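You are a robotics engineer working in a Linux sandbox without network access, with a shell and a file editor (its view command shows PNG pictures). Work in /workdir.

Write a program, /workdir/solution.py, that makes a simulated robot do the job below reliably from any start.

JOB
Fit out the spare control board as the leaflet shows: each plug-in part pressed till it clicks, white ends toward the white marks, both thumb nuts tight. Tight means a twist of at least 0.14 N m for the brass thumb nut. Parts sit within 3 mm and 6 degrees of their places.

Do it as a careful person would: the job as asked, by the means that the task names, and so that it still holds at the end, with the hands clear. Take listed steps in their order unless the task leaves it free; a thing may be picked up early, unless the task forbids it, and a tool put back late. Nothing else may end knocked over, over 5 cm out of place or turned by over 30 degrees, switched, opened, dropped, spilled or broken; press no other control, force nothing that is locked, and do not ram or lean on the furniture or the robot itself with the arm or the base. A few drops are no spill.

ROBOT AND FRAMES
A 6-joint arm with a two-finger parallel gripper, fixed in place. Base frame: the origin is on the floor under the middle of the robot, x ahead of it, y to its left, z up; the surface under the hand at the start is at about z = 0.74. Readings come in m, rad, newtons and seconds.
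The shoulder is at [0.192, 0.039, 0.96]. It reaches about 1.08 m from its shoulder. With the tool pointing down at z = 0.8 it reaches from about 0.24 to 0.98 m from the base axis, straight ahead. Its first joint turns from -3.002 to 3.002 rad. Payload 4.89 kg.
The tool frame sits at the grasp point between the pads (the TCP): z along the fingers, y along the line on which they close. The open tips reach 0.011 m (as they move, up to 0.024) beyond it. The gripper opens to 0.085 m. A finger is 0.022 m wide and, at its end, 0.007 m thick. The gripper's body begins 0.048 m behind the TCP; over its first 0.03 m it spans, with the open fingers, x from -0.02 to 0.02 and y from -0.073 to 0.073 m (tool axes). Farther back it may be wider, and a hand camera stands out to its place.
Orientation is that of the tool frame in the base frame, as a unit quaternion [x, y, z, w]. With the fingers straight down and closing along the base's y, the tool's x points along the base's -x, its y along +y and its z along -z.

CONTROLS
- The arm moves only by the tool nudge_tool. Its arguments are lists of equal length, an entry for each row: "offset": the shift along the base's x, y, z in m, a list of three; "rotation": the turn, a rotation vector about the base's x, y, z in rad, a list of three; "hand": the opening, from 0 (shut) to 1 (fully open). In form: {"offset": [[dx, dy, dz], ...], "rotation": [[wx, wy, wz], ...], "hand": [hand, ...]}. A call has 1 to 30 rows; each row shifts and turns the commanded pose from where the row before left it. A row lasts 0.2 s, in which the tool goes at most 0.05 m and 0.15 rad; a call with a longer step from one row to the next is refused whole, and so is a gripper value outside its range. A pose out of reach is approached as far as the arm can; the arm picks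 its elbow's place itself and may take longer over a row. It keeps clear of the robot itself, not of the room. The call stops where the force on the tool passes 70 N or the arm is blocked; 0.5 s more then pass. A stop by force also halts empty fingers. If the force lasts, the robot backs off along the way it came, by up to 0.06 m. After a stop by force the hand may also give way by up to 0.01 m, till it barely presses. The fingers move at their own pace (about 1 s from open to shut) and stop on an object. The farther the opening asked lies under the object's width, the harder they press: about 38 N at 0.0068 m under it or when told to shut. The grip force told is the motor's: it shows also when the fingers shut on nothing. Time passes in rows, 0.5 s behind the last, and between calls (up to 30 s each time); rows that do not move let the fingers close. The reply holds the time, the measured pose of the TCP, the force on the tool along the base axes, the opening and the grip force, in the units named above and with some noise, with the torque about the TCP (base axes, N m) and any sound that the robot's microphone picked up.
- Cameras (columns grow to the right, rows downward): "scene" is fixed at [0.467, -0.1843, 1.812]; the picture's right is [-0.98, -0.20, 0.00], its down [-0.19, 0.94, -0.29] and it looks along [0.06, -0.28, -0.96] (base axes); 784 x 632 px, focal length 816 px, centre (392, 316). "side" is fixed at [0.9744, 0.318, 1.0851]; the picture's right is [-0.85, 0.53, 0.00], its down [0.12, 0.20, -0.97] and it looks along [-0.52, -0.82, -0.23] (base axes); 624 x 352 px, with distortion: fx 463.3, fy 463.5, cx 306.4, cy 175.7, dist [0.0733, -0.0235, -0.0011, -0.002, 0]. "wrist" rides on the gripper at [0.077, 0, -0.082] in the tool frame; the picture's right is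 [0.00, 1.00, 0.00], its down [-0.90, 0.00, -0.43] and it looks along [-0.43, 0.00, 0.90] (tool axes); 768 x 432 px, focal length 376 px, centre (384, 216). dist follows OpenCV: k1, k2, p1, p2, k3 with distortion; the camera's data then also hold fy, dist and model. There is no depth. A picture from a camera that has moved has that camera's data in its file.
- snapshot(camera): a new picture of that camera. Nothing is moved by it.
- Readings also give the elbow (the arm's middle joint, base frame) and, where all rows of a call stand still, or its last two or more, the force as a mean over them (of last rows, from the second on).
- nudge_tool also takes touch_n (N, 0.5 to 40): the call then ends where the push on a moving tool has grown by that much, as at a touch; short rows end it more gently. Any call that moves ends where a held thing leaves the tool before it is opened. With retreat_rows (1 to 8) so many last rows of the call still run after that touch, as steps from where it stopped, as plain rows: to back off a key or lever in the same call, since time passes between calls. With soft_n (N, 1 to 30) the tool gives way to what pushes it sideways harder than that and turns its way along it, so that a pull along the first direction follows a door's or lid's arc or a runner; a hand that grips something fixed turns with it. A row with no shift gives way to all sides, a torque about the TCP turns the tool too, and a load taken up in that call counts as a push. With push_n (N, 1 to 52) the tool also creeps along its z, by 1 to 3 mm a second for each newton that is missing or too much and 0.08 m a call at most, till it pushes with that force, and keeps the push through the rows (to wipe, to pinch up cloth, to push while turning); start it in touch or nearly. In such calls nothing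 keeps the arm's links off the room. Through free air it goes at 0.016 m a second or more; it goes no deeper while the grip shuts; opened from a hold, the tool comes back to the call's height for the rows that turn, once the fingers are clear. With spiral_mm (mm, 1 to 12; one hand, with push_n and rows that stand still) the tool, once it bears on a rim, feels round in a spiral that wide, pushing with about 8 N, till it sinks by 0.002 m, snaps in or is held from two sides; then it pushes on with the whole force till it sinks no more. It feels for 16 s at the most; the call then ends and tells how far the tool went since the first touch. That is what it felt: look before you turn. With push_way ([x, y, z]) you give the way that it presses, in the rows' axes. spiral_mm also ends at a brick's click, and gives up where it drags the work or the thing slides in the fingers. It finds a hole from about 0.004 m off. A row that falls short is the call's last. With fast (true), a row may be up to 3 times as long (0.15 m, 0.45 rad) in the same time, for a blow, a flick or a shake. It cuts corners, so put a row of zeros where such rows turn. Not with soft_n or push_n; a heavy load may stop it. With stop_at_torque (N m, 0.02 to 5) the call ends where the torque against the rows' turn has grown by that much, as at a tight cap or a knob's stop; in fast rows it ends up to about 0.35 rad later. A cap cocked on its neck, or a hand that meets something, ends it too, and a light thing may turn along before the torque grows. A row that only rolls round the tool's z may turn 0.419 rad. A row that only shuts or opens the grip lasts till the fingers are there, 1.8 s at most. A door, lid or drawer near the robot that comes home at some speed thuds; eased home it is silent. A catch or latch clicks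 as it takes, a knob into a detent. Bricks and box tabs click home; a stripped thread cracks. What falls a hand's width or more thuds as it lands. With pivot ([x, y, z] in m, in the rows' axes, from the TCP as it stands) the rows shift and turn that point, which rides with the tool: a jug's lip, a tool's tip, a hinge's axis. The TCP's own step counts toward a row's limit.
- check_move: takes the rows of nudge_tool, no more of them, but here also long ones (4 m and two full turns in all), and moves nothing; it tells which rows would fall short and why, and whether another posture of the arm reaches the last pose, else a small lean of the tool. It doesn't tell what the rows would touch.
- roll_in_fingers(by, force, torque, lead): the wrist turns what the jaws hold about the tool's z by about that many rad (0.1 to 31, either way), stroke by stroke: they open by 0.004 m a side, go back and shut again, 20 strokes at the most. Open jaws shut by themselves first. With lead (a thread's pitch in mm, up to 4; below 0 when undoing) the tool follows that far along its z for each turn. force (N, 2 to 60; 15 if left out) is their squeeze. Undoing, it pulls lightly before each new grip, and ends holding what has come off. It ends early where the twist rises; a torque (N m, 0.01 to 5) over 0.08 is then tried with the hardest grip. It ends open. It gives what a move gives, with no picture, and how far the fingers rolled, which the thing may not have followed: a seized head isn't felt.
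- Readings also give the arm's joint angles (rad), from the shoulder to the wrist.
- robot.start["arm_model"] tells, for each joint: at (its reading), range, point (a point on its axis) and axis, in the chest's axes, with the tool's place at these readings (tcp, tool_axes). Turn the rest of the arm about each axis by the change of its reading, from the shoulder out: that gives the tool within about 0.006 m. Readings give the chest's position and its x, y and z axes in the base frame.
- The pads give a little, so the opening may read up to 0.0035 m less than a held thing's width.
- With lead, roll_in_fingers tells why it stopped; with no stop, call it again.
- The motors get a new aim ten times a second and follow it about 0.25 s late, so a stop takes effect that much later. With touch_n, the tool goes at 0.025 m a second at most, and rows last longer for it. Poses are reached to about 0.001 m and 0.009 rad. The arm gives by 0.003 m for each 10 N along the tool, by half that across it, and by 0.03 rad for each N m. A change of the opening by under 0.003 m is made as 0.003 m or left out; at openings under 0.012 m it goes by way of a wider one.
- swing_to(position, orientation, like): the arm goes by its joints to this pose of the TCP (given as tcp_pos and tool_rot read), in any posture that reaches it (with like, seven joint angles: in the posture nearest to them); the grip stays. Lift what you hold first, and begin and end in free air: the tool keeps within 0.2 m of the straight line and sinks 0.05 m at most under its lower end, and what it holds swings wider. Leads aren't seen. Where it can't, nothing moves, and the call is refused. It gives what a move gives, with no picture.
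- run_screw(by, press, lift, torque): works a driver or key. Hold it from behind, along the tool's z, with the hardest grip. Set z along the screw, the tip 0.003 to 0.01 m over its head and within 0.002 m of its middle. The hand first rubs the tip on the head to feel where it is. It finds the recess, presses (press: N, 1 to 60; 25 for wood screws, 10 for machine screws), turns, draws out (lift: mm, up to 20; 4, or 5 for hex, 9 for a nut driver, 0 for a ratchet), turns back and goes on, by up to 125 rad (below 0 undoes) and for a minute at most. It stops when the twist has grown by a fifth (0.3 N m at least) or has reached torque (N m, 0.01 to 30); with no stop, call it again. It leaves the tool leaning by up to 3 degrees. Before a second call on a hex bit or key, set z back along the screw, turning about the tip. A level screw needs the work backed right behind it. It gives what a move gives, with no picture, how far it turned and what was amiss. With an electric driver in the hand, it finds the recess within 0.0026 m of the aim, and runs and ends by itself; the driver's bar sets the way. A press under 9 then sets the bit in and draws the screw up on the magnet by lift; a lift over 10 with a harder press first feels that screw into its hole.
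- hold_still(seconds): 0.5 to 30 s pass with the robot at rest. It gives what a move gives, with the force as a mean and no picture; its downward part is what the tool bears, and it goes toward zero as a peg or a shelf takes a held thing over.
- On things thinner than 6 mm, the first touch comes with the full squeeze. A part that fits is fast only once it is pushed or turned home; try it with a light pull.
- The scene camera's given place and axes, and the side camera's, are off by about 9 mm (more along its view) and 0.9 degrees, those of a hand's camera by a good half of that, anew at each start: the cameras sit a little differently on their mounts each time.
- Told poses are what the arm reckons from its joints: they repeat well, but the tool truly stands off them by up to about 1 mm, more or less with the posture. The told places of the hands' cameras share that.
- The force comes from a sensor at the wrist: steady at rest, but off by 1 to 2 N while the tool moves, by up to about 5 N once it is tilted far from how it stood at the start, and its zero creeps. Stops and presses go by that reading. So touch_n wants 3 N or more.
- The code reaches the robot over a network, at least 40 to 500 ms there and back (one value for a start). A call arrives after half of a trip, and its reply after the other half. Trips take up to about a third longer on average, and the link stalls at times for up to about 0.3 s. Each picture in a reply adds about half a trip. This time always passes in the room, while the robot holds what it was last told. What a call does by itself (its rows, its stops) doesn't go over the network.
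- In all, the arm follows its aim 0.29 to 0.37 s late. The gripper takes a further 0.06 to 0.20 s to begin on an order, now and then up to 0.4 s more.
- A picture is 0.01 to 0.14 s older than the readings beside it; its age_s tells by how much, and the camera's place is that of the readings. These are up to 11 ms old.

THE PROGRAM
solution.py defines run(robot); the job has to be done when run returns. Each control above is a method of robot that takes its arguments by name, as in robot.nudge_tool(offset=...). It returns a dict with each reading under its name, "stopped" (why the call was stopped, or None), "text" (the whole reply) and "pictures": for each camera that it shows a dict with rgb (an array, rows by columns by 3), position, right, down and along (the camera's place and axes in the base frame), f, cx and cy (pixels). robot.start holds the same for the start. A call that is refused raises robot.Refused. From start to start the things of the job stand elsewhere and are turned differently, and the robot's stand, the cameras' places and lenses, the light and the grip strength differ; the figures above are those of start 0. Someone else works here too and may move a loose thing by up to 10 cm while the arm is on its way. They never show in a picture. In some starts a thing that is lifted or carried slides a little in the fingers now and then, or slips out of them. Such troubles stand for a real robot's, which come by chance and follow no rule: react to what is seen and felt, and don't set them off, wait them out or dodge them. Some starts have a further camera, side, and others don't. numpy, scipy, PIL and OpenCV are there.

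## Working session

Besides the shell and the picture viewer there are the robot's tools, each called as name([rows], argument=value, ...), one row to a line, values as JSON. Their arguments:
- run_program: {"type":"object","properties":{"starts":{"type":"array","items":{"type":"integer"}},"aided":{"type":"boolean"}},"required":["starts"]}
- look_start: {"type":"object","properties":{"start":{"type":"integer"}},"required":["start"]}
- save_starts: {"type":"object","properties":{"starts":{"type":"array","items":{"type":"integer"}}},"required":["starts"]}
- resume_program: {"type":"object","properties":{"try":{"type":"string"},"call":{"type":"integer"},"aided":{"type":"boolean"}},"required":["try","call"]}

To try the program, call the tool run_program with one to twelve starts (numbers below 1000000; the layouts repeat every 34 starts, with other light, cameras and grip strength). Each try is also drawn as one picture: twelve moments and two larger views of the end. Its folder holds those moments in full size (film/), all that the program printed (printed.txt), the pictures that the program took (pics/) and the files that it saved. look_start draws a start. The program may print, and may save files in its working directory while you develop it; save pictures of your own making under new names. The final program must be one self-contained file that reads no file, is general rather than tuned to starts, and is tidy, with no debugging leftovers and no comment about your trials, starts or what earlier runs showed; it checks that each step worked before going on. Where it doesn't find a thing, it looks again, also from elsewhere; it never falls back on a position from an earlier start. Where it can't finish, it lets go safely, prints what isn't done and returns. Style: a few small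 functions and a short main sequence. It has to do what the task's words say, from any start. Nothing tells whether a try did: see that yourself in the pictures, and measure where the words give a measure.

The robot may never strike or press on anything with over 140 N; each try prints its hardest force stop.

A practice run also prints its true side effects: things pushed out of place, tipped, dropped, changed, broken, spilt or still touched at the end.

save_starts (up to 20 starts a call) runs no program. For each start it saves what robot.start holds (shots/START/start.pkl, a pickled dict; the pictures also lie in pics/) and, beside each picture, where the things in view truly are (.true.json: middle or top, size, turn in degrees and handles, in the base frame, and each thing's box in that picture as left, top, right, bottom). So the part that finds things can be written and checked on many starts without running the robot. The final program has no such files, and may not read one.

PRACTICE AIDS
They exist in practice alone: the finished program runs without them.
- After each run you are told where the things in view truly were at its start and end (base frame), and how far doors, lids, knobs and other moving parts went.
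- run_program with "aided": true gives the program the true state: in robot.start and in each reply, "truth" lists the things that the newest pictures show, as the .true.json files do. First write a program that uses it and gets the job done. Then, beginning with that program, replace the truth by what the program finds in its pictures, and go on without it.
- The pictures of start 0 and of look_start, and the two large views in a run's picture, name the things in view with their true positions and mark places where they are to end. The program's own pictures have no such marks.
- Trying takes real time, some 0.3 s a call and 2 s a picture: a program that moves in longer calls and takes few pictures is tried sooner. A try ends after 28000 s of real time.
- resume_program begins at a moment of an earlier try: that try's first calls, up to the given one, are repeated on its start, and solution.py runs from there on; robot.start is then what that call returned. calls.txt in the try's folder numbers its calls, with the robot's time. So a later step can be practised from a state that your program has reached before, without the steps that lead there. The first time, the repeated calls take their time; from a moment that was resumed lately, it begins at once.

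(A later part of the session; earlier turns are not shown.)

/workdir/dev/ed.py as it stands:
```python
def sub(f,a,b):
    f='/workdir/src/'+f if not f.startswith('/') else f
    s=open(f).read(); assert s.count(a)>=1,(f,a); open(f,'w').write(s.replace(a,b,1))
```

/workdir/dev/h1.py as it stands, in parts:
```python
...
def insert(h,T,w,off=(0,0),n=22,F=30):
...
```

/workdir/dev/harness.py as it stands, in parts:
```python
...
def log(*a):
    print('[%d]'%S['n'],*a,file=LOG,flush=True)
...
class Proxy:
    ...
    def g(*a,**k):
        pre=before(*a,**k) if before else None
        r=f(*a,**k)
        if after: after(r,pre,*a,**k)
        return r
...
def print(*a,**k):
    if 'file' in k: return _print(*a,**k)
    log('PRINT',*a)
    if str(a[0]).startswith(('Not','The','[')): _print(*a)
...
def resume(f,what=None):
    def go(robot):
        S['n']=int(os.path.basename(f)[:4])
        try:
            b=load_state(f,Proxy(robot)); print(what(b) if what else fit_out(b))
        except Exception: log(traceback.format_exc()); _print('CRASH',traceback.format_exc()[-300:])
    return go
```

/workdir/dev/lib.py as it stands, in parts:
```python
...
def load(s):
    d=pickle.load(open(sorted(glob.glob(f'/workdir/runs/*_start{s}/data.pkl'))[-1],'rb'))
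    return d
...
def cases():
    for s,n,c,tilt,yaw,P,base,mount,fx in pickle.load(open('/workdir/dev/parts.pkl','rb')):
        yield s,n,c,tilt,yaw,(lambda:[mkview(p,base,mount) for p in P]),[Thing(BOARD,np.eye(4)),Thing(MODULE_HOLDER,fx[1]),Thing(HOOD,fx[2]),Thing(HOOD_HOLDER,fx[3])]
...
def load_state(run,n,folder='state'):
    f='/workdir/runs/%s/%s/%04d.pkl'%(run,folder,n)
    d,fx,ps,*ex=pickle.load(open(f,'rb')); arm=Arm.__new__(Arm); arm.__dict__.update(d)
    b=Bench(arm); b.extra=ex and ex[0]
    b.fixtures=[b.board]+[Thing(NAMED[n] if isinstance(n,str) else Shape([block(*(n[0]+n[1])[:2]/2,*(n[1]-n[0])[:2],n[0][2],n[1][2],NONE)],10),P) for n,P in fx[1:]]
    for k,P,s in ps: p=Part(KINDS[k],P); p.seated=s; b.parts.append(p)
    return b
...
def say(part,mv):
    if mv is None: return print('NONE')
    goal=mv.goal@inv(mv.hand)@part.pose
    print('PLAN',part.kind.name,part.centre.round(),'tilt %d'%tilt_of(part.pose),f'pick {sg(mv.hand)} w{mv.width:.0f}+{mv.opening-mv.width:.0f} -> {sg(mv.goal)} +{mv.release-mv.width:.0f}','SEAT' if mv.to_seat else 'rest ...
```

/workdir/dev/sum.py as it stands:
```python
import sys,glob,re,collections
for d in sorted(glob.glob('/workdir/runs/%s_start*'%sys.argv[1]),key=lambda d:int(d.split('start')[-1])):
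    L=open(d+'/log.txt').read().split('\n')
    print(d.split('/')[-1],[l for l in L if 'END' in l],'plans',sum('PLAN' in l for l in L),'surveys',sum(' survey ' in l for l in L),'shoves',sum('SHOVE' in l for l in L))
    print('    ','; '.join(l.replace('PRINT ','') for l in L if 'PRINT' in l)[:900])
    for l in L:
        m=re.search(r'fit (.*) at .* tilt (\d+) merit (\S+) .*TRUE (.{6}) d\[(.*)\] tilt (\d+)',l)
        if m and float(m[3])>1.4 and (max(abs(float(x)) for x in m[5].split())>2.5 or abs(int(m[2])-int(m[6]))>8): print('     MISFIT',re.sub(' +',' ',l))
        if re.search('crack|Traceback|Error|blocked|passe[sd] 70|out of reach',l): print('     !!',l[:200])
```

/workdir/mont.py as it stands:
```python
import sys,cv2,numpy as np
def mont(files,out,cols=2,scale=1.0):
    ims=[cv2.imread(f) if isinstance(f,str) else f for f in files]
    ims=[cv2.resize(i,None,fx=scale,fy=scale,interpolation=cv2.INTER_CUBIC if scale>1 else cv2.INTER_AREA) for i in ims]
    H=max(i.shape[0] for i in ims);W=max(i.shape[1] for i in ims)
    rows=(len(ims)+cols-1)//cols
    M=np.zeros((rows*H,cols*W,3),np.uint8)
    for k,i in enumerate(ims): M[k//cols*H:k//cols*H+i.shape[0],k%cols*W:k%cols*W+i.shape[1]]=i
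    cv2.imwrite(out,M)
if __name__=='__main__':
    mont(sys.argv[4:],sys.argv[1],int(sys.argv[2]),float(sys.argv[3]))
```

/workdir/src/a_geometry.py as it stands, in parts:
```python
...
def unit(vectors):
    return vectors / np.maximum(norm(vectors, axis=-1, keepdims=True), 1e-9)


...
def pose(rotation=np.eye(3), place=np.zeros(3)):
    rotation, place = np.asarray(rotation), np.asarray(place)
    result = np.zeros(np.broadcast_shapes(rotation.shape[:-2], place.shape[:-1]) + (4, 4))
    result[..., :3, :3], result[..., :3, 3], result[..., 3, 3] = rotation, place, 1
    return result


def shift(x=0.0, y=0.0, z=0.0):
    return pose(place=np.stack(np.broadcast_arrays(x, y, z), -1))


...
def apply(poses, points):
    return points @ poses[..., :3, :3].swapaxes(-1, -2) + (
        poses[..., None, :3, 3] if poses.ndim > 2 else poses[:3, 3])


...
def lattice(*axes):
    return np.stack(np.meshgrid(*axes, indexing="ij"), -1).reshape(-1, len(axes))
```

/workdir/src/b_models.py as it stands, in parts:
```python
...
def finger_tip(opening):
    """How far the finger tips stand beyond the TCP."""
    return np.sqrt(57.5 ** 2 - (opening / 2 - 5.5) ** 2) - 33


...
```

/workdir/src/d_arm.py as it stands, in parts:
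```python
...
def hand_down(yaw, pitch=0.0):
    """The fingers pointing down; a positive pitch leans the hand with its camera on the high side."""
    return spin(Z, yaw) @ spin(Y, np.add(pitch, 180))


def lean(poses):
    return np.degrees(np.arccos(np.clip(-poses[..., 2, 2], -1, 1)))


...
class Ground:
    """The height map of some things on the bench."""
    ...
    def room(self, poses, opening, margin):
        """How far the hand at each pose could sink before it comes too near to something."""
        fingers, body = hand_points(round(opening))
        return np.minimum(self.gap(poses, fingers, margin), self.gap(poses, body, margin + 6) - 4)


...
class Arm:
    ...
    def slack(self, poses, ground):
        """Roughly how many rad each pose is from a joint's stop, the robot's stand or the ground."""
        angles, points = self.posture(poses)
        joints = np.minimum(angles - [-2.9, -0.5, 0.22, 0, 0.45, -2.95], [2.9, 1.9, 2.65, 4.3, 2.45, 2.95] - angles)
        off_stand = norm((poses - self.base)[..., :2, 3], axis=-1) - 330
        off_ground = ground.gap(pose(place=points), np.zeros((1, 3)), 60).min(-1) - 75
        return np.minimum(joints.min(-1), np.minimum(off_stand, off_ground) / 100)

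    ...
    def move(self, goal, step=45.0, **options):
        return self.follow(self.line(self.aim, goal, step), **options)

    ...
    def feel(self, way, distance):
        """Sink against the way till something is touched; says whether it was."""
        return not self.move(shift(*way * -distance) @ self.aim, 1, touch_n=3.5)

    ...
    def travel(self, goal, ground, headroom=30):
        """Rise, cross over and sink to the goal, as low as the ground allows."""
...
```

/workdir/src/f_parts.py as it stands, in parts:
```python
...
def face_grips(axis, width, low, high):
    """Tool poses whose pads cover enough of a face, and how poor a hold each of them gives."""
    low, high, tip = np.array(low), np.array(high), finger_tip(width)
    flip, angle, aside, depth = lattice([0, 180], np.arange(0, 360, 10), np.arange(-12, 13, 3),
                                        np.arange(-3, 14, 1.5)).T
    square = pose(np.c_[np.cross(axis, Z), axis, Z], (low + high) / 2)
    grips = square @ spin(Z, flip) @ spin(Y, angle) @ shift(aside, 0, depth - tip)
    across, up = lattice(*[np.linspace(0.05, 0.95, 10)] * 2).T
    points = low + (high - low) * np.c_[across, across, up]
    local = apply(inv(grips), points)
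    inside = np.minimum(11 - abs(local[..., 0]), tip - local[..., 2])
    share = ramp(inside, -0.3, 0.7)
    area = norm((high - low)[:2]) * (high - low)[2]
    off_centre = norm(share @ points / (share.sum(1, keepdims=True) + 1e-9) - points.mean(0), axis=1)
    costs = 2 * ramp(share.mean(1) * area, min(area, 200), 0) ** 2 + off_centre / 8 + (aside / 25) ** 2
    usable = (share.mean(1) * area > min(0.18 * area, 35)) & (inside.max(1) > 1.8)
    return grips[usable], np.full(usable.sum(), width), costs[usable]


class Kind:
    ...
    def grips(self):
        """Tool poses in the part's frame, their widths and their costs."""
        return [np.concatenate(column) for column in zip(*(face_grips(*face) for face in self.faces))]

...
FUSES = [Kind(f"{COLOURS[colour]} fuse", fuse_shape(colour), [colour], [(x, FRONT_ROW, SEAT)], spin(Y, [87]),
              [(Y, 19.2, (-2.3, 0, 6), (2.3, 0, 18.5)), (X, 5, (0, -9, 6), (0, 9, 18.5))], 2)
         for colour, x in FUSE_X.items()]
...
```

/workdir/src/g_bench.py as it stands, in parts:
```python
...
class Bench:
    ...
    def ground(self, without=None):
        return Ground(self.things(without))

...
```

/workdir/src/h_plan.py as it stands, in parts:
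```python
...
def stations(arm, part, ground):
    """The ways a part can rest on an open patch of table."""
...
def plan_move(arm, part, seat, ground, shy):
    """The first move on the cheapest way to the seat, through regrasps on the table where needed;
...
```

run_program(starts=[8,10,11,14,16,19,24,27], aided=true)

```text
start 8: the program ran to its end; ended at 3040 s after 822 calls; force stops 0; side effects: none; picture: runs/022_start8/film.png
truly, at the start (base frame, m): vented hood middle [0.535, 0.502, 0.767], turned 45.0 degrees; stepper driver middle [0.115, 0.925, 0.748], turned 61.0 degrees; stepper driver middle [0.339, 0.799, 0.752], turned 43.0 degrees; stepper driver middle [0.187, 0.623, 0.748], turned 56.0 degrees; stepper driver middle [0.007, 0.711, 0.748], turned -97.0 degrees; processor module middle [0.0, 0.786, 0.748], turned -89.0 degrees; orange relay middle [0.269, 0.573, 0.75], turned -151.0 degrees; orange relay middle [0.247, 0.8, 0.748], turned 53.0 degrees; red fuse middle [0.485, 0.629, 0.749], turned -43.0 degrees; blue fuse middle [0.227, 0.531, 0.742], turned -148.0 degrees; yellow fuse middle [0.53, 0.409, 0.742], turned 65.0 degrees; brass thumb nut middle [0.269, 0.646, 0.759], turned 120.0 degrees; brass thumb nut middle [0.37, 0.385, 0.747], turned -48.0 degrees
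truly, at the end (base frame, m): vented hood middle [0.36, 0.699, 0.789], turned -45.0 degrees; stepper driver middle [0.373, 0.686, 0.768], turned -45.0 degrees; stepper driver middle [0.346, 0.713, 0.768], turned -44.0 degrees; stepper driver middle [0.32, 0.739, 0.768], turned -45.0 degrees; stepper driver middle [0.4, 0.659, 0.768], turned -45.0 degrees; processor module middle [0.25, 0.702, 0.763], turned -45.0 degrees; orange relay middle [0.318, 0.633, 0.769], turned 135.0 degrees; orange relay middle [0.29, 0.661, 0.769], turned 136.0 degrees; red fuse middle [0.346, 0.606, 0.764], turned -45.0 degrees; blue fuse middle [0.365, 0.587, 0.764], turned 136.0 degrees; yellow fuse middle [0.384, 0.568, 0.764], turned -44.0 degrees; brass thumb nut middle [0.293, 0.767, 0.803], turned -126.0 degrees; brass thumb nut middle [0.427, 0.632, 0.803], turned -162.0 degrees; fuse and hood holder middle [0.515, 0.523, 0.756], turned -45.0 degrees; control board leaflet middle [0.542, 0.834, 0.873], turned -44.0 degrees; bar towel middle [0.782, 0.411, 0.76], its own corners [[0.67, 0.465, 0.741], [0.783, 0.469, 0.741], [0.84, 0.343, 0.741], [0.724, 0.302, 0.743]], 27% lying open
truly, parts that move: light switch rocker turns from -7 (shut) to 7 (open) degrees: 7 at the start, 7 to 7 on the way, 7 at the end
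The board is fitted out.

start 10: the program ran to its end; ended at 2780 s after 917 calls; force stops 0; side effects: none; picture: runs/022_start10/film.png
truly, at the start (base frame, m): vented hood middle [0.738, -0.575, 0.767], turned -3.0 degrees; stepper driver middle [0.858, 0.005, 0.748], turned -30.0 degrees; stepper driver middle [0.611, -0.116, 0.748], turned 141.0 degrees; stepper driver middle [0.865, 0.106, 0.748], turned -109.0 degrees; stepper driver middle [0.499, -0.177, 0.748], turned 35.0 degrees; processor module middle [0.791, -0.12, 0.756], turned -169.0 degrees; orange relay middle [0.54, -0.052, 0.748], turned 139.0 degrees; orange relay middle [0.488, -0.285, 0.748], turned 145.0 degrees; red fuse middle [0.577, -0.279, 0.742], turned -145.0 degrees; blue fuse middle [0.462, -0.396, 0.742], turned 17.0 degrees; yellow fuse middle [0.839, -0.194, 0.742], turned 24.0 degrees; brass thumb nut middle [0.807, -0.245, 0.747], turned 20.0 degrees; brass thumb nut middle [0.708, -0.167, 0.759], turned -20.0 degrees; module holder middle [0.702, -0.02, 0.747], turned -90.0 degrees
truly, at the end (base frame, m): vented hood middle [0.75, -0.26, 0.789], turned -90.0 degrees; stepper driver middle [0.749, -0.279, 0.768], turned -89.0 degrees; stepper driver middle [0.749, -0.241, 0.768], turned -90.0 degrees; stepper driver middle [0.749, -0.317, 0.768], turned -89.0 degrees; stepper driver middle [0.749, -0.203, 0.768], turned -89.0 degrees; processor module middle [0.673, -0.18, 0.764], turned -90.0 degrees; orange relay middle [0.673, -0.237, 0.769], turned 90.0 degrees; orange relay middle [0.673, -0.278, 0.769], turned -90.0 degrees; red fuse middle [0.673, -0.315, 0.764], turned -90.0 degrees; blue fuse middle [0.673, -0.343, 0.764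], turned -89.0 degrees; yellow fuse middle [0.673, -0.37, 0.765], turned -89.0 degrees; brass thumb nut middle [0.749, -0.165, 0.803], turned -95.0 degrees; brass thumb nut middle [0.749, -0.355, 0.803], turned -81.0 degrees; control board leaflet middle [0.979, -0.271, 0.873], turned -90.0 degrees; fuse and hood holder middle [0.74, -0.546, 0.756], turned -93.0 degrees; module holder middle [0.702, -0.02, 0.747], turned -90.0 degrees
truly, parts that move: light switch rocker turns from -7 (shut) to 7 (open) degrees: 7 at the start, 7 to 7 on the way, 7 at the end; door lever turns from 0 (shut) to 40 (open) degrees: -0 at the start, -0 to -0 on the way, -0 at the end
The board is fitted out.

start 11: the program ran to its end; ended at 2144 s after 793 calls; force stops 0; side effects: none; picture: runs/022_start11/film.png
truly, at the start (base frame, m): vented hood middle [0.664, -0.062, 0.767], turned -4.0 degrees; stepper driver middle [0.752, 0.166, 0.755], turned -12.0 degrees; stepper driver middle [0.474, 0.43, 0.748], turned 43.0 degrees; stepper driver middle [0.869, 0.51, 0.748], turned 100.0 degrees; stepper driver middle [0.484, 0.299, 0.748], turned -12.0 degrees; processor module middle [0.44, 0.513, 0.748], turned -2.0 degrees; orange relay middle [0.548, 0.588, 0.748], turned 64.0 degrees; orange relay middle [0.781, 0.291, 0.748], turned -158.0 degrees; red fuse middle [0.466, 0.109, 0.742], turned 76.0 degrees; blue fuse middle [0.546, 0.081, 0.742], turned -132.0 degrees; yellow fuse middle [0.529, 0.318, 0.742], turned -102.0 degrees; brass thumb nut middle [0.518, 0.16, 0.747], turned -86.0 degrees; brass thumb nut middle [0.765, 0.112, 0.747], turned -175.0 degrees; module holder middle [0.652, 0.48, 0.747], turned -90.0 degrees
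truly, at the end (base frame, m): vented hood middle [0.699, 0.24, 0.789], turned 90.0 degrees; stepper driver middle [0.699, 0.259, 0.768], turned -89.0 degrees; stepper driver middle [0.699, 0.298, 0.768], turned -89.0 degrees; stepper driver middle [0.699, 0.183, 0.768], turned -89.0 degrees; stepper driver middle [0.699, 0.221, 0.768], turned -90.0 degrees; processor module middle [0.623, 0.32, 0.764], turned -89.0 degrees; orange relay middle [0.623, 0.222, 0.769], turned 90.0 degrees; orange relay middle [0.623, 0.262, 0.769], turned 90.0 degrees; red fuse middle [0.623, 0.184, 0.764], turned -91.0 degrees; blue fuse middle [0.623, 0.157, 0.764], turned -89.0 degrees; yellow fuse middle [0.623, 0.13, 0.764], turned -89.0 degrees; brass thumb nut middle [0.699, 0.145, 0.803], turned 163.0 degrees; brass thumb nut middle [0.699, 0.335, 0.803], turned 92.0 degrees; fuse and hood holder middle [0.666, -0.033, 0.756], turned -94.0 degrees; control board leaflet middle [0.925, 0.214, 0.873], turned -92.0 degrees; module holder middle [0.652, 0.48, 0.747], turned -90.0 degrees
truly, parts that move: light switch rocker turns from -7 (shut) to 7 (open) degrees: 7 at the start, 7 to 7 on the way, 7 at the end
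The board is fitted out.

start 14: the program ran to its end; ended at 2363 s after 832 calls; force stops 0; side effects: none; picture: runs/022_start14/film.png
truly, at the start (base frame, m): vented hood middle [0.428, 0.389, 0.767], turned 22.0 degrees; stepper driver middle [0.226, 0.951, 0.748], turned 32.0 degrees; stepper driver middle [0.274, 0.816, 0.748], turned 178.0 degrees; stepper driver middle [0.208, 0.837, 0.748], turned 103.0 degrees; stepper driver middle [0.152, 0.627, 0.748], turned -118.0 degrees; processor module middle [-0.038, 0.931, 0.748], turned 54.0 degrees; orange relay middle [0.072, 0.581, 0.748], turned -21.0 degrees; orange relay middle [0.034, 0.928, 0.748], turned 120.0 degrees; red fuse middle [0.207, 0.498, 0.742], turned -46.0 degrees; blue fuse middle [0.173, 0.574, 0.742], turned -25.0 degrees; yellow fuse middle [0.315, 0.739, 0.751], turned 45.0 degrees; brass thumb nut middle [0.303, 0.616, 0.759], turned -84.0 degrees; brass thumb nut middle [0.394, 0.582, 0.747], turned -168.0 degrees; fuse and hood holder middle [0.417, 0.416, 0.756], turned -68.0 degrees
truly, at the end (base frame, m): vented hood middle [0.289, 0.699, 0.789], turned -45.0 degrees; stepper driver middle [0.329, 0.659, 0.768], turned -45.0 degrees; stepper driver middle [0.276, 0.713, 0.768], turned -45.0 degrees; stepper driver middle [0.303, 0.686, 0.768], turned -45.0 degrees; stepper driver middle [0.249, 0.739, 0.768], turned -45.0 degrees; processor module middle [0.179, 0.702, 0.763], turned -45.0 degrees; orange relay middle [0.221, 0.66, 0.77], turned 135.0 degrees; orange relay middle [0.248, 0.633, 0.769], turned 135.0 degrees; red fuse middle [0.275, 0.606, 0.764], turned -45.0 degrees; blue fuse middle [0.294, 0.587, 0.764], turned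 -46.0 degrees; yellow fuse middle [0.314, 0.568, 0.764], turned -44.0 degrees; brass thumb nut middle [0.356, 0.632, 0.803], turned 55.0 degrees; brass thumb nut middle [0.222, 0.767, 0.803], turned 133.0 degrees; control board leaflet middle [0.468, 0.828, 0.873], turned -46.0 degrees; fuse and hood holder middle [0.417, 0.416, 0.756], turned -68.0 degrees; module holder middle [0.086, 0.836, 0.747], turned -45.0 degrees
truly, parts that move: light switch rocker turns from -7 (shut) to 7 (open) degrees: 7 at the start, 7 to 7 on the way, 7 at the end
The board is fitted out.

start 16: the program ran to its end; ended at 2301 s after 766 calls; force stops 0; side effects: none; picture: runs/022_start16/film.png
truly, at the start (base frame, m): vented hood middle [0.717, 0.124, 0.767], turned 0.0 degrees; stepper driver middle [0.711, 0.554, 0.749], turned 84.0 degrees; stepper driver middle [0.814, 0.56, 0.748], turned 155.0 degrees; stepper driver middle [0.635, 0.715, 0.748], turned 150.0 degrees; stepper driver middle [0.829, 0.408, 0.748], turned -128.0 degrees; processor module middle [0.814, 0.473, 0.75], turned 32.0 degrees; orange relay middle [0.507, 0.512, 0.748], turned 168.0 degrees; orange relay middle [0.816, 0.52, 0.748], turned 163.0 degrees; red fuse middle [0.604, 0.394, 0.742], turned -148.0 degrees; blue fuse middle [0.491, 0.195, 0.742], turned -140.0 degrees; yellow fuse middle [0.931, 0.129, 0.742], turned -168.0 degrees; brass thumb nut middle [0.701, 0.421, 0.759], turned 107.0 degrees; brass thumb nut middle [0.531, 0.313, 0.747], turned 95.0 degrees
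truly, at the end (base frame, m): vented hood middle [0.749, 0.389, 0.789], turned 90.0 degrees; stepper driver middle [0.749, 0.447, 0.768], turned -91.0 degrees; stepper driver middle [0.749, 0.371, 0.768], turned -90.0 degrees; stepper driver middle [0.749, 0.333, 0.768], turned -90.0 degrees; stepper driver middle [0.749, 0.409, 0.768], turned -90.0 degrees; processor module middle [0.673, 0.47, 0.763], turned -90.0 degrees; orange relay middle [0.673, 0.372, 0.769], turned 89.0 degrees; orange relay middle [0.673, 0.411, 0.77], turned 90.0 degrees; red fuse middle [0.673, 0.334, 0.764], turned -90.0 degrees; blue fuse middle [0.673, 0.307, 0.764], turned -91.0 degrees; yellow fuse middle [0.673, 0.28, 0.764], turned -91.0 degrees; brass thumb nut middle [0.749, 0.295, 0.803], turned -124.0 degrees; brass thumb nut middle [0.749, 0.485, 0.803], turned 131.0 degrees; control board leaflet middle [0.976, 0.398, 0.873], turned -88.0 degrees; fuse and hood holder middle [0.716, 0.153, 0.756], turned -90.0 degrees; module holder middle [0.702, 0.63, 0.747], turned -90.0 degrees
truly, parts that move: light switch rocker turns from -7 (shut) to 7 (open) degrees: 7 at the start, 7 to 7 on the way, 7 at the end
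The board is fitted out.

start 19: the program ran to its end; ended at 1880 s after 743 calls; force stops 0; side effects: none; picture: runs/022_start19/film.png
truly, at the start (base frame, m): vented hood middle [0.63, 0.019, 0.767], turned -3.0 degrees; stepper driver middle [0.427, 0.463, 0.748], turned 30.0 degrees; stepper driver middle [0.441, 0.342, 0.748], turned -72.0 degrees; stepper driver middle [0.445, 0.252, 0.748], turned -92.0 degrees; stepper driver middle [0.576, 0.445, 0.753], turned 78.0 degrees; processor module middle [0.438, 0.601, 0.748], turned 26.0 degrees; orange relay middle [0.726, 0.43, 0.748], turned -150.0 degrees; orange relay middle [0.367, 0.476, 0.748], turned -73.0 degrees; red fuse middle [0.489, 0.256, 0.742], turned 116.0 degrees; blue fuse middle [0.706, 0.169, 0.742], turned -94.0 degrees; yellow fuse middle [0.487, 0.189, 0.742], turned 4.0 degrees; brass thumb nut middle [0.614, 0.245, 0.759], turned -149.0 degrees; brass thumb nut middle [0.695, 0.117, 0.751], turned -32.0 degrees
truly, at the end (base frame, m): vented hood middle [0.649, 0.29, 0.789], turned -90.0 degrees; stepper driver middle [0.649, 0.233, 0.768], turned -90.0 degrees; stepper driver middle [0.649, 0.347, 0.768], turned -89.0 degrees; stepper driver middle [0.649, 0.271, 0.768], turned -90.0 degrees; stepper driver middle [0.649, 0.309, 0.768], turned -90.0 degrees; processor module middle [0.573, 0.37, 0.764], turned -89.0 degrees; orange relay middle [0.573, 0.312, 0.769], turned 90.0 degrees; orange relay middle [0.573, 0.272, 0.769], turned 90.0 degrees; red fuse middle [0.573, 0.234, 0.764], turned -89.0 degrees; blue fuse middle [0.573, 0.207, 0.765], turned -90.0 degrees; yellow fuse middle [0.573, 0.18, 0.764], turned -89.0 degrees; brass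 thumb nut middle [0.649, 0.195, 0.803], turned 140.0 degrees; brass thumb nut middle [0.649, 0.385, 0.803], turned -125.0 degrees; fuse and hood holder middle [0.632, 0.048, 0.756], turned -93.0 degrees; control board leaflet middle [0.876, 0.29, 0.873], turned -90.0 degrees; module holder middle [0.602, 0.53, 0.747], turned -90.0 degrees
truly, parts that move: light switch rocker turns from -7 (shut) to 7 (open) degrees: 7 at the start, 7 to 7 on the way, 7 at the end
The board is fitted out.

start 24: the program ran to its end; ended at 2151 s after 998 calls; force stops 0; side effects: none; picture: runs/022_start24/film.png
truly, at the start (base frame, m): vented hood middle [0.512, 0.135, 0.767], turned 1.0 degrees; stepper driver middle [0.802, 0.668, 0.748], turned 155.0 degrees; stepper driver middle [0.511, 0.653, 0.761], turned -79.0 degrees; stepper driver middle [0.491, 0.509, 0.748], turned -18.0 degrees; stepper driver middle [0.747, 0.579, 0.748], turned 115.0 degrees; processor module middle [0.602, 0.734, 0.748], turned 65.0 degrees; orange relay middle [0.755, 0.733, 0.748], turned 179.0 degrees; orange relay middle [0.459, 0.424, 0.748], turned 50.0 degrees; red fuse middle [0.745, 0.345, 0.742], turned -132.0 degrees; blue fuse middle [0.634, 0.239, 0.742], turned 85.0 degrees; yellow fuse middle [0.627, 0.052, 0.742], turned 2.0 degrees; brass thumb nut middle [0.601, 0.491, 0.759], turned -131.0 degrees; brass thumb nut middle [0.619, 0.338, 0.759], turned -99.0 degrees
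truly, at the end (base frame, m): vented hood middle [0.512, 0.135, 0.767], turned 1.0 degrees; stepper driver middle [0.649, 0.333, 0.768], turned -90.0 degrees; stepper driver middle [0.649, 0.371, 0.768], turned -90.0 degrees; stepper driver middle [0.649, 0.447, 0.768], turned -90.0 degrees; stepper driver middle [0.649, 0.409, 0.768], turned -90.0 degrees; processor module middle [0.573, 0.47, 0.763], turned -90.0 degrees; orange relay middle [0.573, 0.372, 0.769], turned 90.0 degrees; orange relay middle [0.573, 0.412, 0.769], turned 90.0 degrees; red fuse middle [0.573, 0.334, 0.764], turned -89.0 degrees; blue fuse middle [0.634, 0.239, 0.742], turned 85.0 degrees; yellow fuse middle [0.573, 0.28, 0.764], turned -91.0 degrees; brass thumb nut middle [0.327, 0.439, 0.747], turned -57.0 degrees; brass thumb nut middle [0.436, 0.32, 0.747], turned -119.0 degrees; fuse and hood holder middle [0.511, 0.164, 0.756], turned -89.0 degrees; control board leaflet middle [0.883, 0.39, 0.873], turned -90.0 degrees; module holder middle [0.581, 0.625, 0.747], turned -91.0 degrees
truly, parts that move: light switch rocker turns from -7 (shut) to 7 (open) degrees: 7 at the start, 7 to 7 on the way, 7 at the end
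Not done: blue fuse, hood, thumb nut, thumb nut

start 27: the program ran to its end; ended at 2036 s after 722 calls; force stops 0; side effects: none; picture: runs/022_start27/film.png
truly, at the start (base frame, m): vented hood middle [0.578, -0.001, 0.767], turned 4.0 degrees; stepper driver middle [0.805, 0.54, 0.748], turned 145.0 degrees; stepper driver middle [0.591, 0.661, 0.748], turned 140.0 degrees; stepper driver middle [0.501, 0.568, 0.748], turned -158.0 degrees; stepper driver middle [0.779, 0.395, 0.748], turned 104.0 degrees; processor module middle [0.608, 0.458, 0.748], turned 91.0 degrees; orange relay middle [0.796, 0.599, 0.748], turned -110.0 degrees; orange relay middle [0.842, 0.615, 0.748], turned -113.0 degrees; red fuse middle [0.459, 0.222, 0.742], turned 124.0 degrees; blue fuse middle [0.674, -0.086, 0.742], turned -143.0 degrees; yellow fuse middle [0.789, 0.304, 0.742], turned 114.0 degrees; brass thumb nut middle [0.671, 0.064, 0.761], turned 122.0 degrees; brass thumb nut middle [0.641, 0.193, 0.759], turned -6.0 degrees; fuse and hood holder middle [0.576, 0.028, 0.756], turned -86.0 degrees; bar towel middle [0.793, -0.212, 0.76], its own corners [[0.753, -0.095, 0.741], [0.835, -0.171, 0.741], [0.787, -0.301, 0.741], [0.676, -0.248, 0.743]], 27% lying open
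truly, at the end (base frame, m): vented hood middle [0.7, 0.29, 0.789], turned -90.0 degrees; stepper driver middle [0.699, 0.271, 0.768], turned -90.0 degrees; stepper driver middle [0.699, 0.233, 0.768], turned -90.0 degrees; stepper driver middle [0.699, 0.347, 0.768], turned -90.0 degrees; stepper driver middle [0.699, 0.309, 0.768], turned -90.0 degrees; processor module middle [0.623, 0.37, 0.763], turned -90.0 degrees; orange relay middle [0.623, 0.312, 0.769], turned 90.0 degrees; orange relay middle [0.623, 0.272, 0.769], turned 89.0 degrees; red fuse middle [0.623, 0.234, 0.764], turned -91.0 degrees; blue fuse middle [0.623, 0.207, 0.764], turned -92.0 degrees; yellow fuse middle [0.623, 0.18, 0.764], turned -91.0 degrees; brass thumb nut middle [0.699, 0.385, 0.803], turned -94.0 degrees; brass thumb nut middle [0.699, 0.195, 0.803], turned 46.0 degrees; fuse and hood holder middle [0.576, 0.028, 0.756], turned -86.0 degrees; control board leaflet middle [0.926, 0.278, 0.873], turned -91.0 degrees; module holder middle [0.652, 0.53, 0.747], turned -90.0 degrees
The board is fitted out.
```

```bash
cd /workdir && python3 dev/sum.py 022 | cut -c1-600; grep -n -i "blue" runs/022_start24/log.txt | cut -c1-170 | head -30
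```

```text
022_start8 ['[822] END cpu 149 real 1457 rss 567'] plans 30 surveys 2 shoves 1
     [565] blue fuse: it did not click; [649] yellow fuse: it did not click; [754] thumb nut: it does not turn as it should; [780] thumb nut: it has slid in the fingers; [822] The board is fitted out.
     !! [568]     nudge_tool the wrist leant on something, up to 20 N|stops so far: 1|stopped in row 29: the arm was blocked (hand on something outside) F [-2.5  1.3 -3.7] w 18.5
022_start10 ['[917] END cpu 158 real 1321 rss 584'] plans 33 surveys 4 shoves 1
     [140] thumb nut: it was lost on the way; [343] stepper driver: it has slid in the fingers; [524] red fuse: it did not click; [554] red fuse: it did not click; [607] blue fuse: it did not click; [637] blue fuse: it did not click; [667] blue fuse: it did not click; [718] yellow fuse: it does not lie where it did; [750] yellow fuse: it was lost on the way; [800] hood: it was lost on the way; [825] hood: it caught on a stud; [917] The board is fitted out.
022_start11 ['[793] END cpu 154 real 1112 rss 598'] plans 27 surveys 3 shoves 1
     [574] red fuse: it did not click; [606] red fuse: it did not click; [658] blue fuse: it did not click; [793] The board is fitted out.
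022_start14 ['[832] END cpu 159 real 1189 rss 594'] plans 31 surveys 2 shoves 0
     [393] processor: it was lost on the way; [554] red fuse: it did not click; [586] red fuse: it did not click; [692] hood: it has slid in the fingers; [832] The board is fitted out.
022_start16 ['[766] END cpu 162 real 1178 rss 602'] plans 27 surveys 1 shoves 0
     [766] The board is fitted out.
     MISFIT [129] fit stepper driver at [-166. 2.4 8.2] tilt 91 merit 2.52 off 4 TRUE steppe d[2.6 0. 0.7] tilt 82
022_start19 ['[743] END cpu 141 real 1014 rss 599'] plans 28 surveys 1 shoves 1
     [360] processor: it did not click; [743] The board is fitted out.
022_start24 ['[998] END cpu 233 real 1147 rss 607'] plans 55 surveys 5 shoves 28
     [235] stepper driver: it was lost on the way; [329] stepper driver: it was lost on the way; [357] stepper driver: it was lost on the way; [716] red fuse: it was lost on the way; [755] blue fuse: the fingers find no room at it; [764] blue fuse: the fingers find no room at it; [772] blue fuse: the fingers find no room at it; [780] blue fuse: the fingers find no room at it; [789] blue fuse: the fingers find no room at it; [797] blue fuse: the fingers find no room at it; [805] blue fuse: the fingers find no room at it; [813] blue fuse: the fingers find no room at it; [821] blue fuse: the fing
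     MISFIT [74] fit relay at [-344.2 147.6 5.2] tilt 89 merit 3.85 off 4 TRUE orange d[0.8 1.4 3.6] tilt 90
022_start27 ['[722] END cpu 149 real 1069 rss 608'] plans 27 surveys 1 shoves 1
     [722] The board is fitted out.
12:[99]   fit blue fuse at [150.6  27.1   2.8] tilt 87 merit 3.45 off 5 TRUE blue f d[-0.   0.8 -0.6] tilt 87
270:[755] PLAN blue fuse [150.6  27.1   2.8] NONE
271:[755] SHOVE blue fuse [150.6  27.1   2.8] None
272:[755] PRINT blue fuse: the fingers find no room at it
273:[764]   fit blue fuse at [150.5  27.1   3. ] tilt 87 merit 3.85 off 4 TRUE blue f d[ 0.   0.8 -0.7] tilt 87
274:[764] PLAN blue fuse [150.5  27.1   3. ] NONE
275:[764] SHOVE blue fuse [150.5  27.1   3. ] None
276:[764] PRINT blue fuse: the fingers find no room at it
277:[772]   fit blue fuse at [150.5  27.    3. ] tilt 86 merit 3.56 off 6 TRUE blue f d[ 0.1  0.9 -0.7] tilt 87
278:[772] PLAN blue fuse [150.5  27.    3. ] NONE
279:[772] SHOVE blue fuse [150.5  27.    3. ] None
280:[772] PRINT blue fuse: the fingers find no room at it
281:[780]   fit blue fuse at [150.3  27.1   2.7] tilt 87 merit 3.74 off 6 TRUE blue f d[ 0.2  0.7 -0.5] tilt 87
282:[780] PLAN blue fuse [150.3  27.1   2.7] NONE
283:[780] SHOVE blue fuse [150.3  27.1   2.7] None
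284:[780] PRINT blue fuse: the fingers find no room at it
285:[789]   fit blue fuse at [150.5  27.    2.6] tilt 87 merit 3.94 off 5 TRUE blue f d[ 0.1  0.9 -0.3] tilt 87
286:[789] PLAN blue fuse [150.5  27.    2.6] NONE
287:[789] SHOVE blue fuse [150.5  27.    2.6] None
288:[789] PRINT blue fuse: the fingers find no room at it
289:[797]   fit blue fuse at [150.6  26.9   2.8] tilt 87 merit 3.81 off 5 TRUE blue f d[-0.   1.  -0.5] tilt 87
290:[797] PLAN blue fuse [150.6  26.9   2.8] NONE
291:[797] SHOVE blue fuse [150.6  26.9   2.8] None
292:[797] PRINT blue fuse: the fingers find no room at it
293:[805]   fit blue fuse at [150.6  26.8   2.9] tilt 87 merit 3.59 off 6 TRUE blue f d[-0.   1.  -0.7] tilt 87
294:[805] PLAN blue fuse [150.6  26.8   2.9] NONE
295:[805] SHOVE blue fuse [150.6  26.8   2.9] None
296:[805] PRINT blue fuse: the fingers find no room at it
297:[813]   fit blue fuse at [150.6  27.    2.7] tilt 87 merit 3.62 off 6 TRUE blue f d[-0.   0.8 -0.5] tilt 87
298:[813] PLAN blue fuse [150.6  27.    2.7] NONE
```

```bash
cd /workdir && for s in 8 10 11 14 16 19 24 27; do echo == $s; sed 's/stopped in row 3: it sank and bears again, or is held from two sides/sank/; s/the tool went since the first touch://; s/nudge_tool//; s/  */ /g' runs/022_start$s/log.txt | awk '/PLAN .* fuse.*SEAT/{p=1} /PLAN/{if($0!~/fuse.*SEAT/)p=0} p&&(/PLAN/||/\] \[/||/did not click/||/TRUE.*tilt [0-9]$/&&/track/&&0){print}' | cut -c1-125 | sed 's/PLAN//; s/ fuse \[[^]]*\] tilt 8.//; s/ F \[.*//'; done
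```

```text
== 8
[529]  red pick +56 w19+12 -> -29 +8 SEAT [ 56. -34.] tip [-7.8 0. 7.7]
[544] [-0.0014, 0.0016, -0.0077]|heard: snap|sank
[548]  blue pick +46 w19+12 -> -40 +5 SEAT [ 83. -34.] tip [6.9 0. 6.5]
[563] [-0.0007, -0.0006, -0.005]
[564] [-0.0018, 0.0007, -0.0006]|sank
[565] [0.0015, -0.0022, -0.0017]|sank
[565] PRINT blue fuse: it did not click
[588]  blue pick +47 w19+12 -> -40 +5 SEAT [ 83. -34.] tip [-6.9 -0. 6.5]
[604] [0.0003, -0.0003, -0.0075]|heard: snap|stops so far: 1|sank
[632]  yellow pick +57 w19+12 -> -29 +12 SEAT [110. -34.] tip [-7.8 0. 7.7]
[648] [0.0004, -0.0012, -0.0071]|stops so far: 1
[649] [0.0039, 0.0009, -0.0034]|stops so far: 1|sank
[649] PRINT yellow fuse: it did not click
[664]  yellow pick +57 w19+12 -> -29 +12 SEAT [110. -34.] tip [-7.8 0. 7.7]
[679] [0.0027, -0.0041, -0.0117]|heard: snap|stops so far: 1|sank
== 10
[507]  red pick +57 w19+12 -> -29 +8 SEAT [ 56. -34.] tip [-7.8 0. 7.7]
[522] [-0.0017, -0.0025, -0.0036]
[523] [-0.0001, 0.0063, -0.0036]|sank
[524] [-0.0016, -0.0016, -0.0022]|sank
[524] PRINT red fuse: it did not click
[538]  red pick +57 w19+12 -> -29 +8 SEAT [ 56. -34.] tip [-7.8 -0. 7.8]
[554] [-0.0013, -0.005, -0.0047]|sank
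[554] PRINT red fuse: it did not click
[569]  red pick +57 w19+12 -> -29 +8 SEAT [ 56. -34.] tip [-7.8 0. 7.7]
[584] [-0.0011, 0.0014, -0.0086]|heard: snap|sank
[588]  blue pick +57 w19+12 -> -29 +8 SEAT [ 83. -34.] tip [-7.8 0. 7.7]
[605] [-0.0004, -0.0025, -0.0061]
[606] [0.0008, -0.0004, -0.0001]|sank
[607] [-0.0007, -0.0004, -0.0012]|sank
[607] PRINT blue fuse: it did not click
[622]  blue pick +56 w19+12 -> -29 +8 SEAT [ 83. -34.] tip [-7.8 0. 7.7]
[637] [-0.0001, 0.004, -0.0034]
[637] PRINT blue fuse: it did not click
[652]  blue pick +57 w19+12 -> -29 +8 SEAT [ 83. -34.] tip [-7.8 0. 7.8]
[667] [0.0074, -0.0011, -0.0012]
[667] PRINT blue fuse: it did not click
[682]  blue pick +57 w19+12 -> -29 +8 SEAT [ 83. -34.] tip [-7.8 -0. 7.8]
[697]  blue pick +57 w19+12 -> -29 +8 SEAT [ 83. -34.] tip [-7.8 -0. 7.7]
[712] [-0.0009, -0.0016, -0.0072]|heard: snap|sank
[769]  yellow pick +56 w19+12 -> -29 +12 SEAT [110. -34.] tip [-7.8 -0. 7.7]
[785] [0.0008, -0.0001, -0.0047]
[786] [-0.0009, -0.0013, -0.0053]|heard: snap|sank
== 11
[557]  red pick +57 w19+12 -> -29 +8 SEAT [ 56. -34.] tip [-7.8 -0. 7.7]
[573] [-0.0004, -0.0028, -0.0023]|sank
[574] [0.0009, -0.002, -0.0027]|sank
[574] PRINT red fuse: it did not click
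[589]  red pick +56 w19+12 -> -29 +8 SEAT [ 56. -34.] tip [-7.8 -0. 7.8]
[605] [0.0002, -0.0046, -0.0063]|sank
[606] [-0.0012, -0.0002, -0.0001]|sank
[606] PRINT red fuse: it did not click
[621]  red pick +57 w19+12 -> -29 +8 SEAT [ 56. -34.] tip [-7.8 -0. 7.8]
[637] [-0.0012, 0.0001, -0.0082]|heard: snap|sank
[641]  blue pick +47 w19+12 -> -40 +5 SEAT [ 83. -34.] tip [-6.9 0. 6.5]
[656] [-0.0016, 0.0021, -0.0053]|sank
[657] [0.0001, -0.0011, -0.0013]|sank
[658] [0.0008, -0.0012, -0.0013]|sank
[658] PRINT blue fuse: it did not click
[679]  blue pick +56 w19+12 -> -29 +8 SEAT [ 83. -34.] tip [-7.8 0. 7.7]
[694] [0.0004, -0.0026, -0.0089]|heard: snap|sank
[698]  yellow pick +47 w19+12 -> -40 +12 SEAT [110. -34.] tip [-6.9 -0. 6.5]
[713] [-0.0009, -0.0009, -0.0082]|heard: snap|sank
== 14
[537]  red pick +57 w19+12 -> -29 +8 SEAT [ 56. -34.] tip [-7.8 -0. 7.8]
[553] [0.0012, -0.0034, -0.0044]|sank
[554] [0.0007, 0.0004, -0.0005]|sank
[554] PRINT red fuse: it did not click
[569]  red pick +57 w19+12 -> -29 +8 SEAT [ 56. -34.] tip [-7.8 -0. 7.7]
[585] [0.0033, -0.0008, -0.0043]
[586] [0.0, -0.0011, -0.0018]|sank
[586] PRINT red fuse: it did not click
[601]  red pick +57 w19+12 -> -29 +8 SEAT [ 56. -34.] tip [-7.8 -0. 7.7]
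[617] [0.0004, 0.0005, -0.0061]|heard: snap|sank
[621]  blue pick +47 w19+12 -> -40 +5 SEAT [ 83. -34.] tip [ 6.9 -0. 6.5]
[636] [0.0008, -0.0003, -0.0068]|heard: snap|sank
[662]  yellow pick +57 w19+12 -> -29 +12 SEAT [110. -34.] tip [-7.8 -0. 7.7]
[678] [0.0021, -0.0004, -0.0068]|heard: snap|sank
== 16
[589]  red pick +56 w19+12 -> -29 +8 SEAT [ 56. -34.] tip [-7.8 0. 7.8]
[606] [0.0006, -0.0016, -0.0097]|heard: snap|sank
[610]  blue pick +57 w19+12 -> -29 +8 SEAT [ 83. -34.] tip [-7.8 0. 7.7]
[625] [0.0018, -0.002, -0.0116]|heard: snap|sank
[659]  yellow pick +57 w19+12 -> -29 +12 SEAT [110. -34.] tip [-7.8 -0. 7.7]
[675] [0.0009, -0.0021, -0.0101]|heard: snap|sank
== 19
[522]  red pick +57 w19+12 -> -29 +8 SEAT [ 56. -34.] tip [-7.8 0. 7.7]
[539] [0.0002, -0.0007, -0.0068]|heard: snap|sank
[580]  blue pick +56 w19+12 -> -29 +8 SEAT [ 83. -34.] tip [-7.8 -0. 7.8]
[597] [0.0002, -0.0034, -0.007]|heard: snap|sank
[625]  yellow pick +56 w19+12 -> -29 +12 SEAT [110. -34.] tip [-7.8 -0. 7.7]
[641] [0.0005, -0.0013, -0.0086]|heard: snap|sank
== 24
[706]  red pick +57 w19+12 -> -29 +8 SEAT [ 56. -34.] tip [-7.8 0. 7.7]
[736]  red pick +47 w19+12 -> -40 +5 SEAT [ 56. -34.] tip [-6.9 -0. 6.5]
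[751] [0.0005, -0.0005, -0.007]|heard: snap|sank
[977]  yellow pick +56 w19+12 -> -29 +12 SEAT [110. -34.] tip [-7.8 -0. 7.8]
[993] [-0.0004, -0.0027, -0.012]|heard: snap|sank
== 27
[521]  red pick +57 w19+12 -> -29 +8 SEAT [ 56. -34.] tip [-7.8 -0. 7.7]
[536] [0.0005, -0.0026, -0.0106]|heard: snap|sank
[580]  blue pick +56 w19+12 -> -29 +8 SEAT [ 83. -34.] tip [7.8 0. 7.7]
[595] [0.0002, -0.0004, -0.0061]|heard: snap|sank
[622]  yellow pick +56 w19+12 -> -29 +12 SEAT [110. -34.] tip [ 7.8 -0. 7.7]
[639] [0.0008, -0.0031, -0.012]|heard: snap|sank
```

```bash
cd /workdir && for k in "stepper" "relay" "processor"; do echo == $k; cat runs/022_start*/log.txt | sed 's/the tool went since the first touch://; s/nudge_tool//; s/  */ /g' | awk -v k=$k '/PLAN/{p=($0~k&&$0~/SEAT/); for(i=1;i<=NF;i++) if($i=="->") l=$(i+1)} p&&/\] \[/{gsub(/[\[\],|]/," "); printf "%s:(%.1f %.1f %.1f)%s ",l,$2*1000,$3*1000,$4*1000,($0~/snap/?"":"NO")}'; echo; done; python3 - <<'EOF'
import json,glob
f=glob.glob('/workdir/shots/1/pics/*scene*.true.json')[0]
t=json.load(open(f)); t=t['things'] if isinstance(t,dict) else t
for x in t: print(x['name'],x.get('size'))
EOF
ls runs/022_start10/ov | sed -n 1,200p | grep -n track | sed -n 28,45p
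```

```text
== stepper
+0:(1.1 0.4 -6.1) +0:(0.1 0.1 -5.2) +0:(-0.8 -0.2 -2.1)NO +0:(-0.4 0.2 -3.6) +0:(-0.6 0.0 -5.7) +0:(0.4 1.3 -5.2) +0:(0.2 0.3 -5.5) +0:(0.1 0.3 -5.3) +0:(0.7 2.2 -5.3) +0:(0.3 -1.2 -5.3) +0:(-1.5 0.4 -5.5) +0:(-0.6 0.4 -5.5) +0:(-1.5 0.8 -5.1) +0:(-0.1 -0.2 -6.2) +0:(-0.5 -0.4 -5.4) +0:(-0.3 -1.2 -5.4) +0:(-0.4 -0.7 -5.5) +0:(-0.3 -1.0 -2.2)NO +0:(-0.8 -0.1 -2.9) +0:(-0.4 -0.7 -5.3) +0:(-0.7 -0.6 -2.6)NO +0:(-0.1 -0.6 -2.9) +0:(-0.7 -1.0 -2.6)NO +0:(-0.3 -0.2 -3.2) +0:(-0.2 -0.9 -2.9)NO +0:(-0.1 -0.4 -3.6) +0:(-0.9 0.1 -6.2) +0:(-0.5 -1.1 -5.5) +0:(0.0 0.3 -5.4) +0:(-0.7 -0.9 -5.6) +0:(-0.6 -0.3 -5.3) +0:(-0.5 -0.8 -5.3) +0:(-0.6 0.7 -5.3) +0:(0.4 -1.0 -2.2)NO +0:(0.0 -0.7 -3.4) +0:(-0.3 -0.7 -6.0) +0:(0.1 -0.8 -5.8) +0:(0.2 -1.2 -5.3) 
== relay
+0:(1.0 0.9 -4.9) +0:(-0.8 0.7 -4.7) +0:(0.5 -1.1 -5.1) +0:(-0.4 0.4 -5.3) +0:(0.5 -1.7 -2.1)NO +0:(0.7 0.3 -0.4) +0:(-0.2 0.2 -5.4) +0:(-0.3 -0.8 -2.4)NO +0:(-0.7 -0.9 -2.4) +0:(-0.2 -1.6 -5.3) +0:(-0.2 -1.7 -5.1) +0:(-1.0 -0.9 -5.4) +0:(0.0 1.0 -5.1) +0:(-0.4 0.7 -4.9) +0:(0.6 -1.2 -2.3)NO +0:(-0.5 -0.5 -2.5) +0:(-0.6 0.5 -5.1) +0:(-1.0 0.7 -5.0) +0:(-1.3 -0.3 -4.9) 
== processor
+0:(1.2 0.4 -3.7)NO +0:(0.0 0.1 -0.1) +0:(0.0 -0.9 -2.6)NO +0:(-0.5 -0.4 -1.8) +0:(0.2 0.4 -4.9) +0:(-1.5 -0.4 -5.1) +0:(-0.6 -0.6 -0.4)NO +0:(-0.8 -0.4 -0.7)NO +0:(-0.8 -0.9 -0.9)NO +0:(-0.8 -0.6 -4.2) +0:(0.1 -1.0 -4.7) +0:(-1.2 0.3 -4.5) +0:(-0.2 0.6 -5.0) 
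vented hood [0.216, 0.044, 0.013]
stepper driver [0.017, 0.023, 0.026]
stepper driver [0.017, 0.023, 0.026]
stepper driver [0.017, 0.023, 0.026]
stepper driver [0.017, 0.023, 0.026]
processor module [0.021, 0.049, 0.016]
orange relay [0.017, 0.02, 0.028]
orange relay [0.017, 0.02, 0.028]
red fuse [0.005, 0.019, 0.019]
blue fuse [0.005, 0.019, 0.019]
yellow fuse [0.005, 0.019, 0.019]
brass thumb nut [0.022, 0.022, 0.014]
brass thumb nut [0.022, 0.022, 0.014]
module holder [0.11, 0.24, 0.014]
48:0399_track.jpg
49:0401_track.jpg
50:0410_track.jpg
52:0425_track.jpg
53:0433_track.jpg
54:0441_track.jpg
55:0443_track.jpg
56:0452_track.jpg
58:0468_track.jpg
59:0476_track.jpg
60:0484_track.jpg
61:0486_track.jpg
62:0495_track.jpg
64:0509_track.jpg
65:0518_track.jpg
67:0541_track.jpg
68:0550_track.jpg
70:0571_track.jpg
```

```bash
cd /workdir && cat > /tmp/e2.py <<'EOF'
import sys; sys.path.insert(0,'/workdir/dev')
from ed import sub
sub('f_parts.py','''    flip, angle, aside, depth = lattice([0, 180], np.arange(0, 360, 10), np.arange(-12, 13, 3),
                                        np.arange(-3, 14, 1.5)).T
''','''    step = 1 if high[2] - low[2] < 4 else 3
    flip, angle, aside, depth = lattice([0, 180], np.arange(0, 360, 10), np.arange(-12, 13, step),
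                                        np.arange(-step, 4.6 * step, step / 2)).T
''')
sub('f_parts.py','(Y, 19.2, (-2.3, 0, 6), (2.3, 0, 18.5))','(Y, 19.2, (-2.5, 0, 15.5), (2.5, 0, 18.5))')
EOF
python3 /tmp/e2.py; cat > /tmp/t.py <<'EOF'
exec(open('/workdir/dev/lib.py').read())
b=load_state('022_start10',507); part=[p for p in b.parts if p.kind is FUSES[0]][0]
print(len(part.kind.grips[0]))
t=time.time(); mv=plan_move(b.arm,part,part.kind.seats[0],b.ground(part),0); say(part,mv); print(time.time()-t)
print('corners',apply(inv(part.pose)@mv.hand,np.array([[11,0,24.3],[-11,0,24.3]])), b.ground(part).room(mv.hand,mv.opening,0))
EOF
python3 /tmp/t.py
cat > solution.py <<'EOF'
import sys; sys.path.insert(0,'/workdir/dev')
import harness as H
from harness import *
def exp(b):
    arm=b.arm; g=b.ground(); arm.opening=31
    part=[p for p in b.parts if p.kind is FUSES[0]][0]
    spot=apply(stations(arm,part,g)[0],part.shape.centre)*[1,1,0]
    for L in (45,60,66,70,74,78,82):
        hands=pose(place=spot)@hand_down(np.arange(0,360,10),L)
        hands[:,2,3]+=6-Ground([]).room(hands,31,0)
        low=shift(z=-25)@hands
        ok=arm.slack(low,g)+(g.room(hands,31,10)<4)*-9
        log('lean',L,'slack %.2f'%ok.max(),'yaw',ok.argmax()*10)
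        if ok.max()<-0.1: continue
        h=hands[ok.argmax()]
        arm.travel(shift(z=15)@h,g); arm.move(h)
        f0=np.array(arm.robot.hold_still(seconds=0.5)['wrist_force'])
        if arm.feel(Z,35):
            z=apply(arm.pose,np.array([[-11,0,finger_tip(31)]]))[0,2]
            log('   corner z %.1f lean %.1f'%(z,lean(arm.pose)))
            r0=arm.robot.hold_still(seconds=0.5)
            arm.move(shift(z=-2.5)@arm.aim,1); r=arm.robot.hold_still(seconds=0.5)
            R=(inv(arm.base)@arm.pose)[:3,:3]
            F=(np.array(r['wrist_force'])-r0['wrist_force'])@R; T=(np.array(r['torque'])-r0['torque'])@R*1000
            log('   F',F,'T',T,'nearest point of line',np.cross(F,T)/(F@F),'dir',unit(F)*10)
        arm.move(shift(z=40)@arm.aim,5)
run=resume('/workdir/runs/022_start10/state/0507.pkl',exp)
EOF
```

```text
23876
PLAN red fuse [  10. -200.    2.] tilt 87 pick +57 w19+12 -> -29 +12 SEAT [ 56. -34.] tip [-7.29 -0.   11.63]
1.0407984256744385
corners [[-16.85  -0.     6.18]
 [  2.21  -0.    17.18]] 0.7484960556030273
```

resume_program(try="022_start10", call=507, aided=true)

```text
start 10: the program ran to its end; ended at 1425 s after 48 calls; force stops 0; side effects: none; picture: runs/023_start10/film.png
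truly, at the start (base frame, m): vented hood middle [0.738, -0.575, 0.767], turned -3.0 degrees; stepper driver middle [0.858, 0.005, 0.748], turned -30.0 degrees; stepper driver middle [0.611, -0.116, 0.748], turned 141.0 degrees; stepper driver middle [0.865, 0.106, 0.748], turned -109.0 degrees; stepper driver middle [0.499, -0.177, 0.748], turned 35.0 degrees; processor module middle [0.791, -0.12, 0.756], turned -169.0 degrees; orange relay middle [0.54, -0.052, 0.748], turned 139.0 degrees; orange relay middle [0.488, -0.285, 0.748], turned 145.0 degrees; red fuse middle [0.577, -0.279, 0.742], turned -145.0 degrees; blue fuse middle [0.462, -0.396, 0.742], turned 17.0 degrees; yellow fuse middle [0.839, -0.194, 0.742], turned 24.0 degrees; brass thumb nut middle [0.807, -0.245, 0.747], turned 20.0 degrees; brass thumb nut middle [0.708, -0.167, 0.759], turned -20.0 degrees; module holder middle [0.702, -0.02, 0.747], turned -90.0 degrees
truly, at the end (base frame, m): vented hood middle [0.738, -0.575, 0.767], turned -3.0 degrees; stepper driver middle [0.749, -0.279, 0.768], turned -89.0 degrees; stepper driver middle [0.749, -0.241, 0.768], turned -90.0 degrees; stepper driver middle [0.749, -0.317, 0.768], turned -89.0 degrees; stepper driver middle [0.749, -0.203, 0.768], turned -89.0 degrees; processor module middle [0.673, -0.18, 0.764], turned -90.0 degrees; orange relay middle [0.673, -0.237, 0.769], turned 90.0 degrees; orange relay middle [0.673, -0.278, 0.769], turned -90.0 degrees; red fuse middle [0.507, -0.271, 0.742], turned 90.0 degrees; blue fuse middle [0.462, -0.396, 0.742], turned 17.0 degrees; yellow fuse middle [0.839, -0.194, 0.742], turned 24.0 degrees; brass thumb nut middle [0.807, -0.245, 0.747], turned 20.0 degrees; brass thumb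 nut middle [0.537, -0.475, 0.747], turned -117.0 degrees; module holder middle [0.702, -0.02, 0.747], turned -90.0 degrees; fuse and hood holder middle [0.74, -0.546, 0.756], turned -93.0 degrees; control board leaflet middle [0.979, -0.271, 0.873], turned -90.0 degrees
truly, parts that move: light switch rocker turns from -7 (shut) to 7 (open) degrees: 7 at the start, 7 to 7 on the way, 7 at the end; door lever turns from 0 (shut) to 40 (open) degrees: -0 at the start, -0 to -0 on the way, -0 at the end
```

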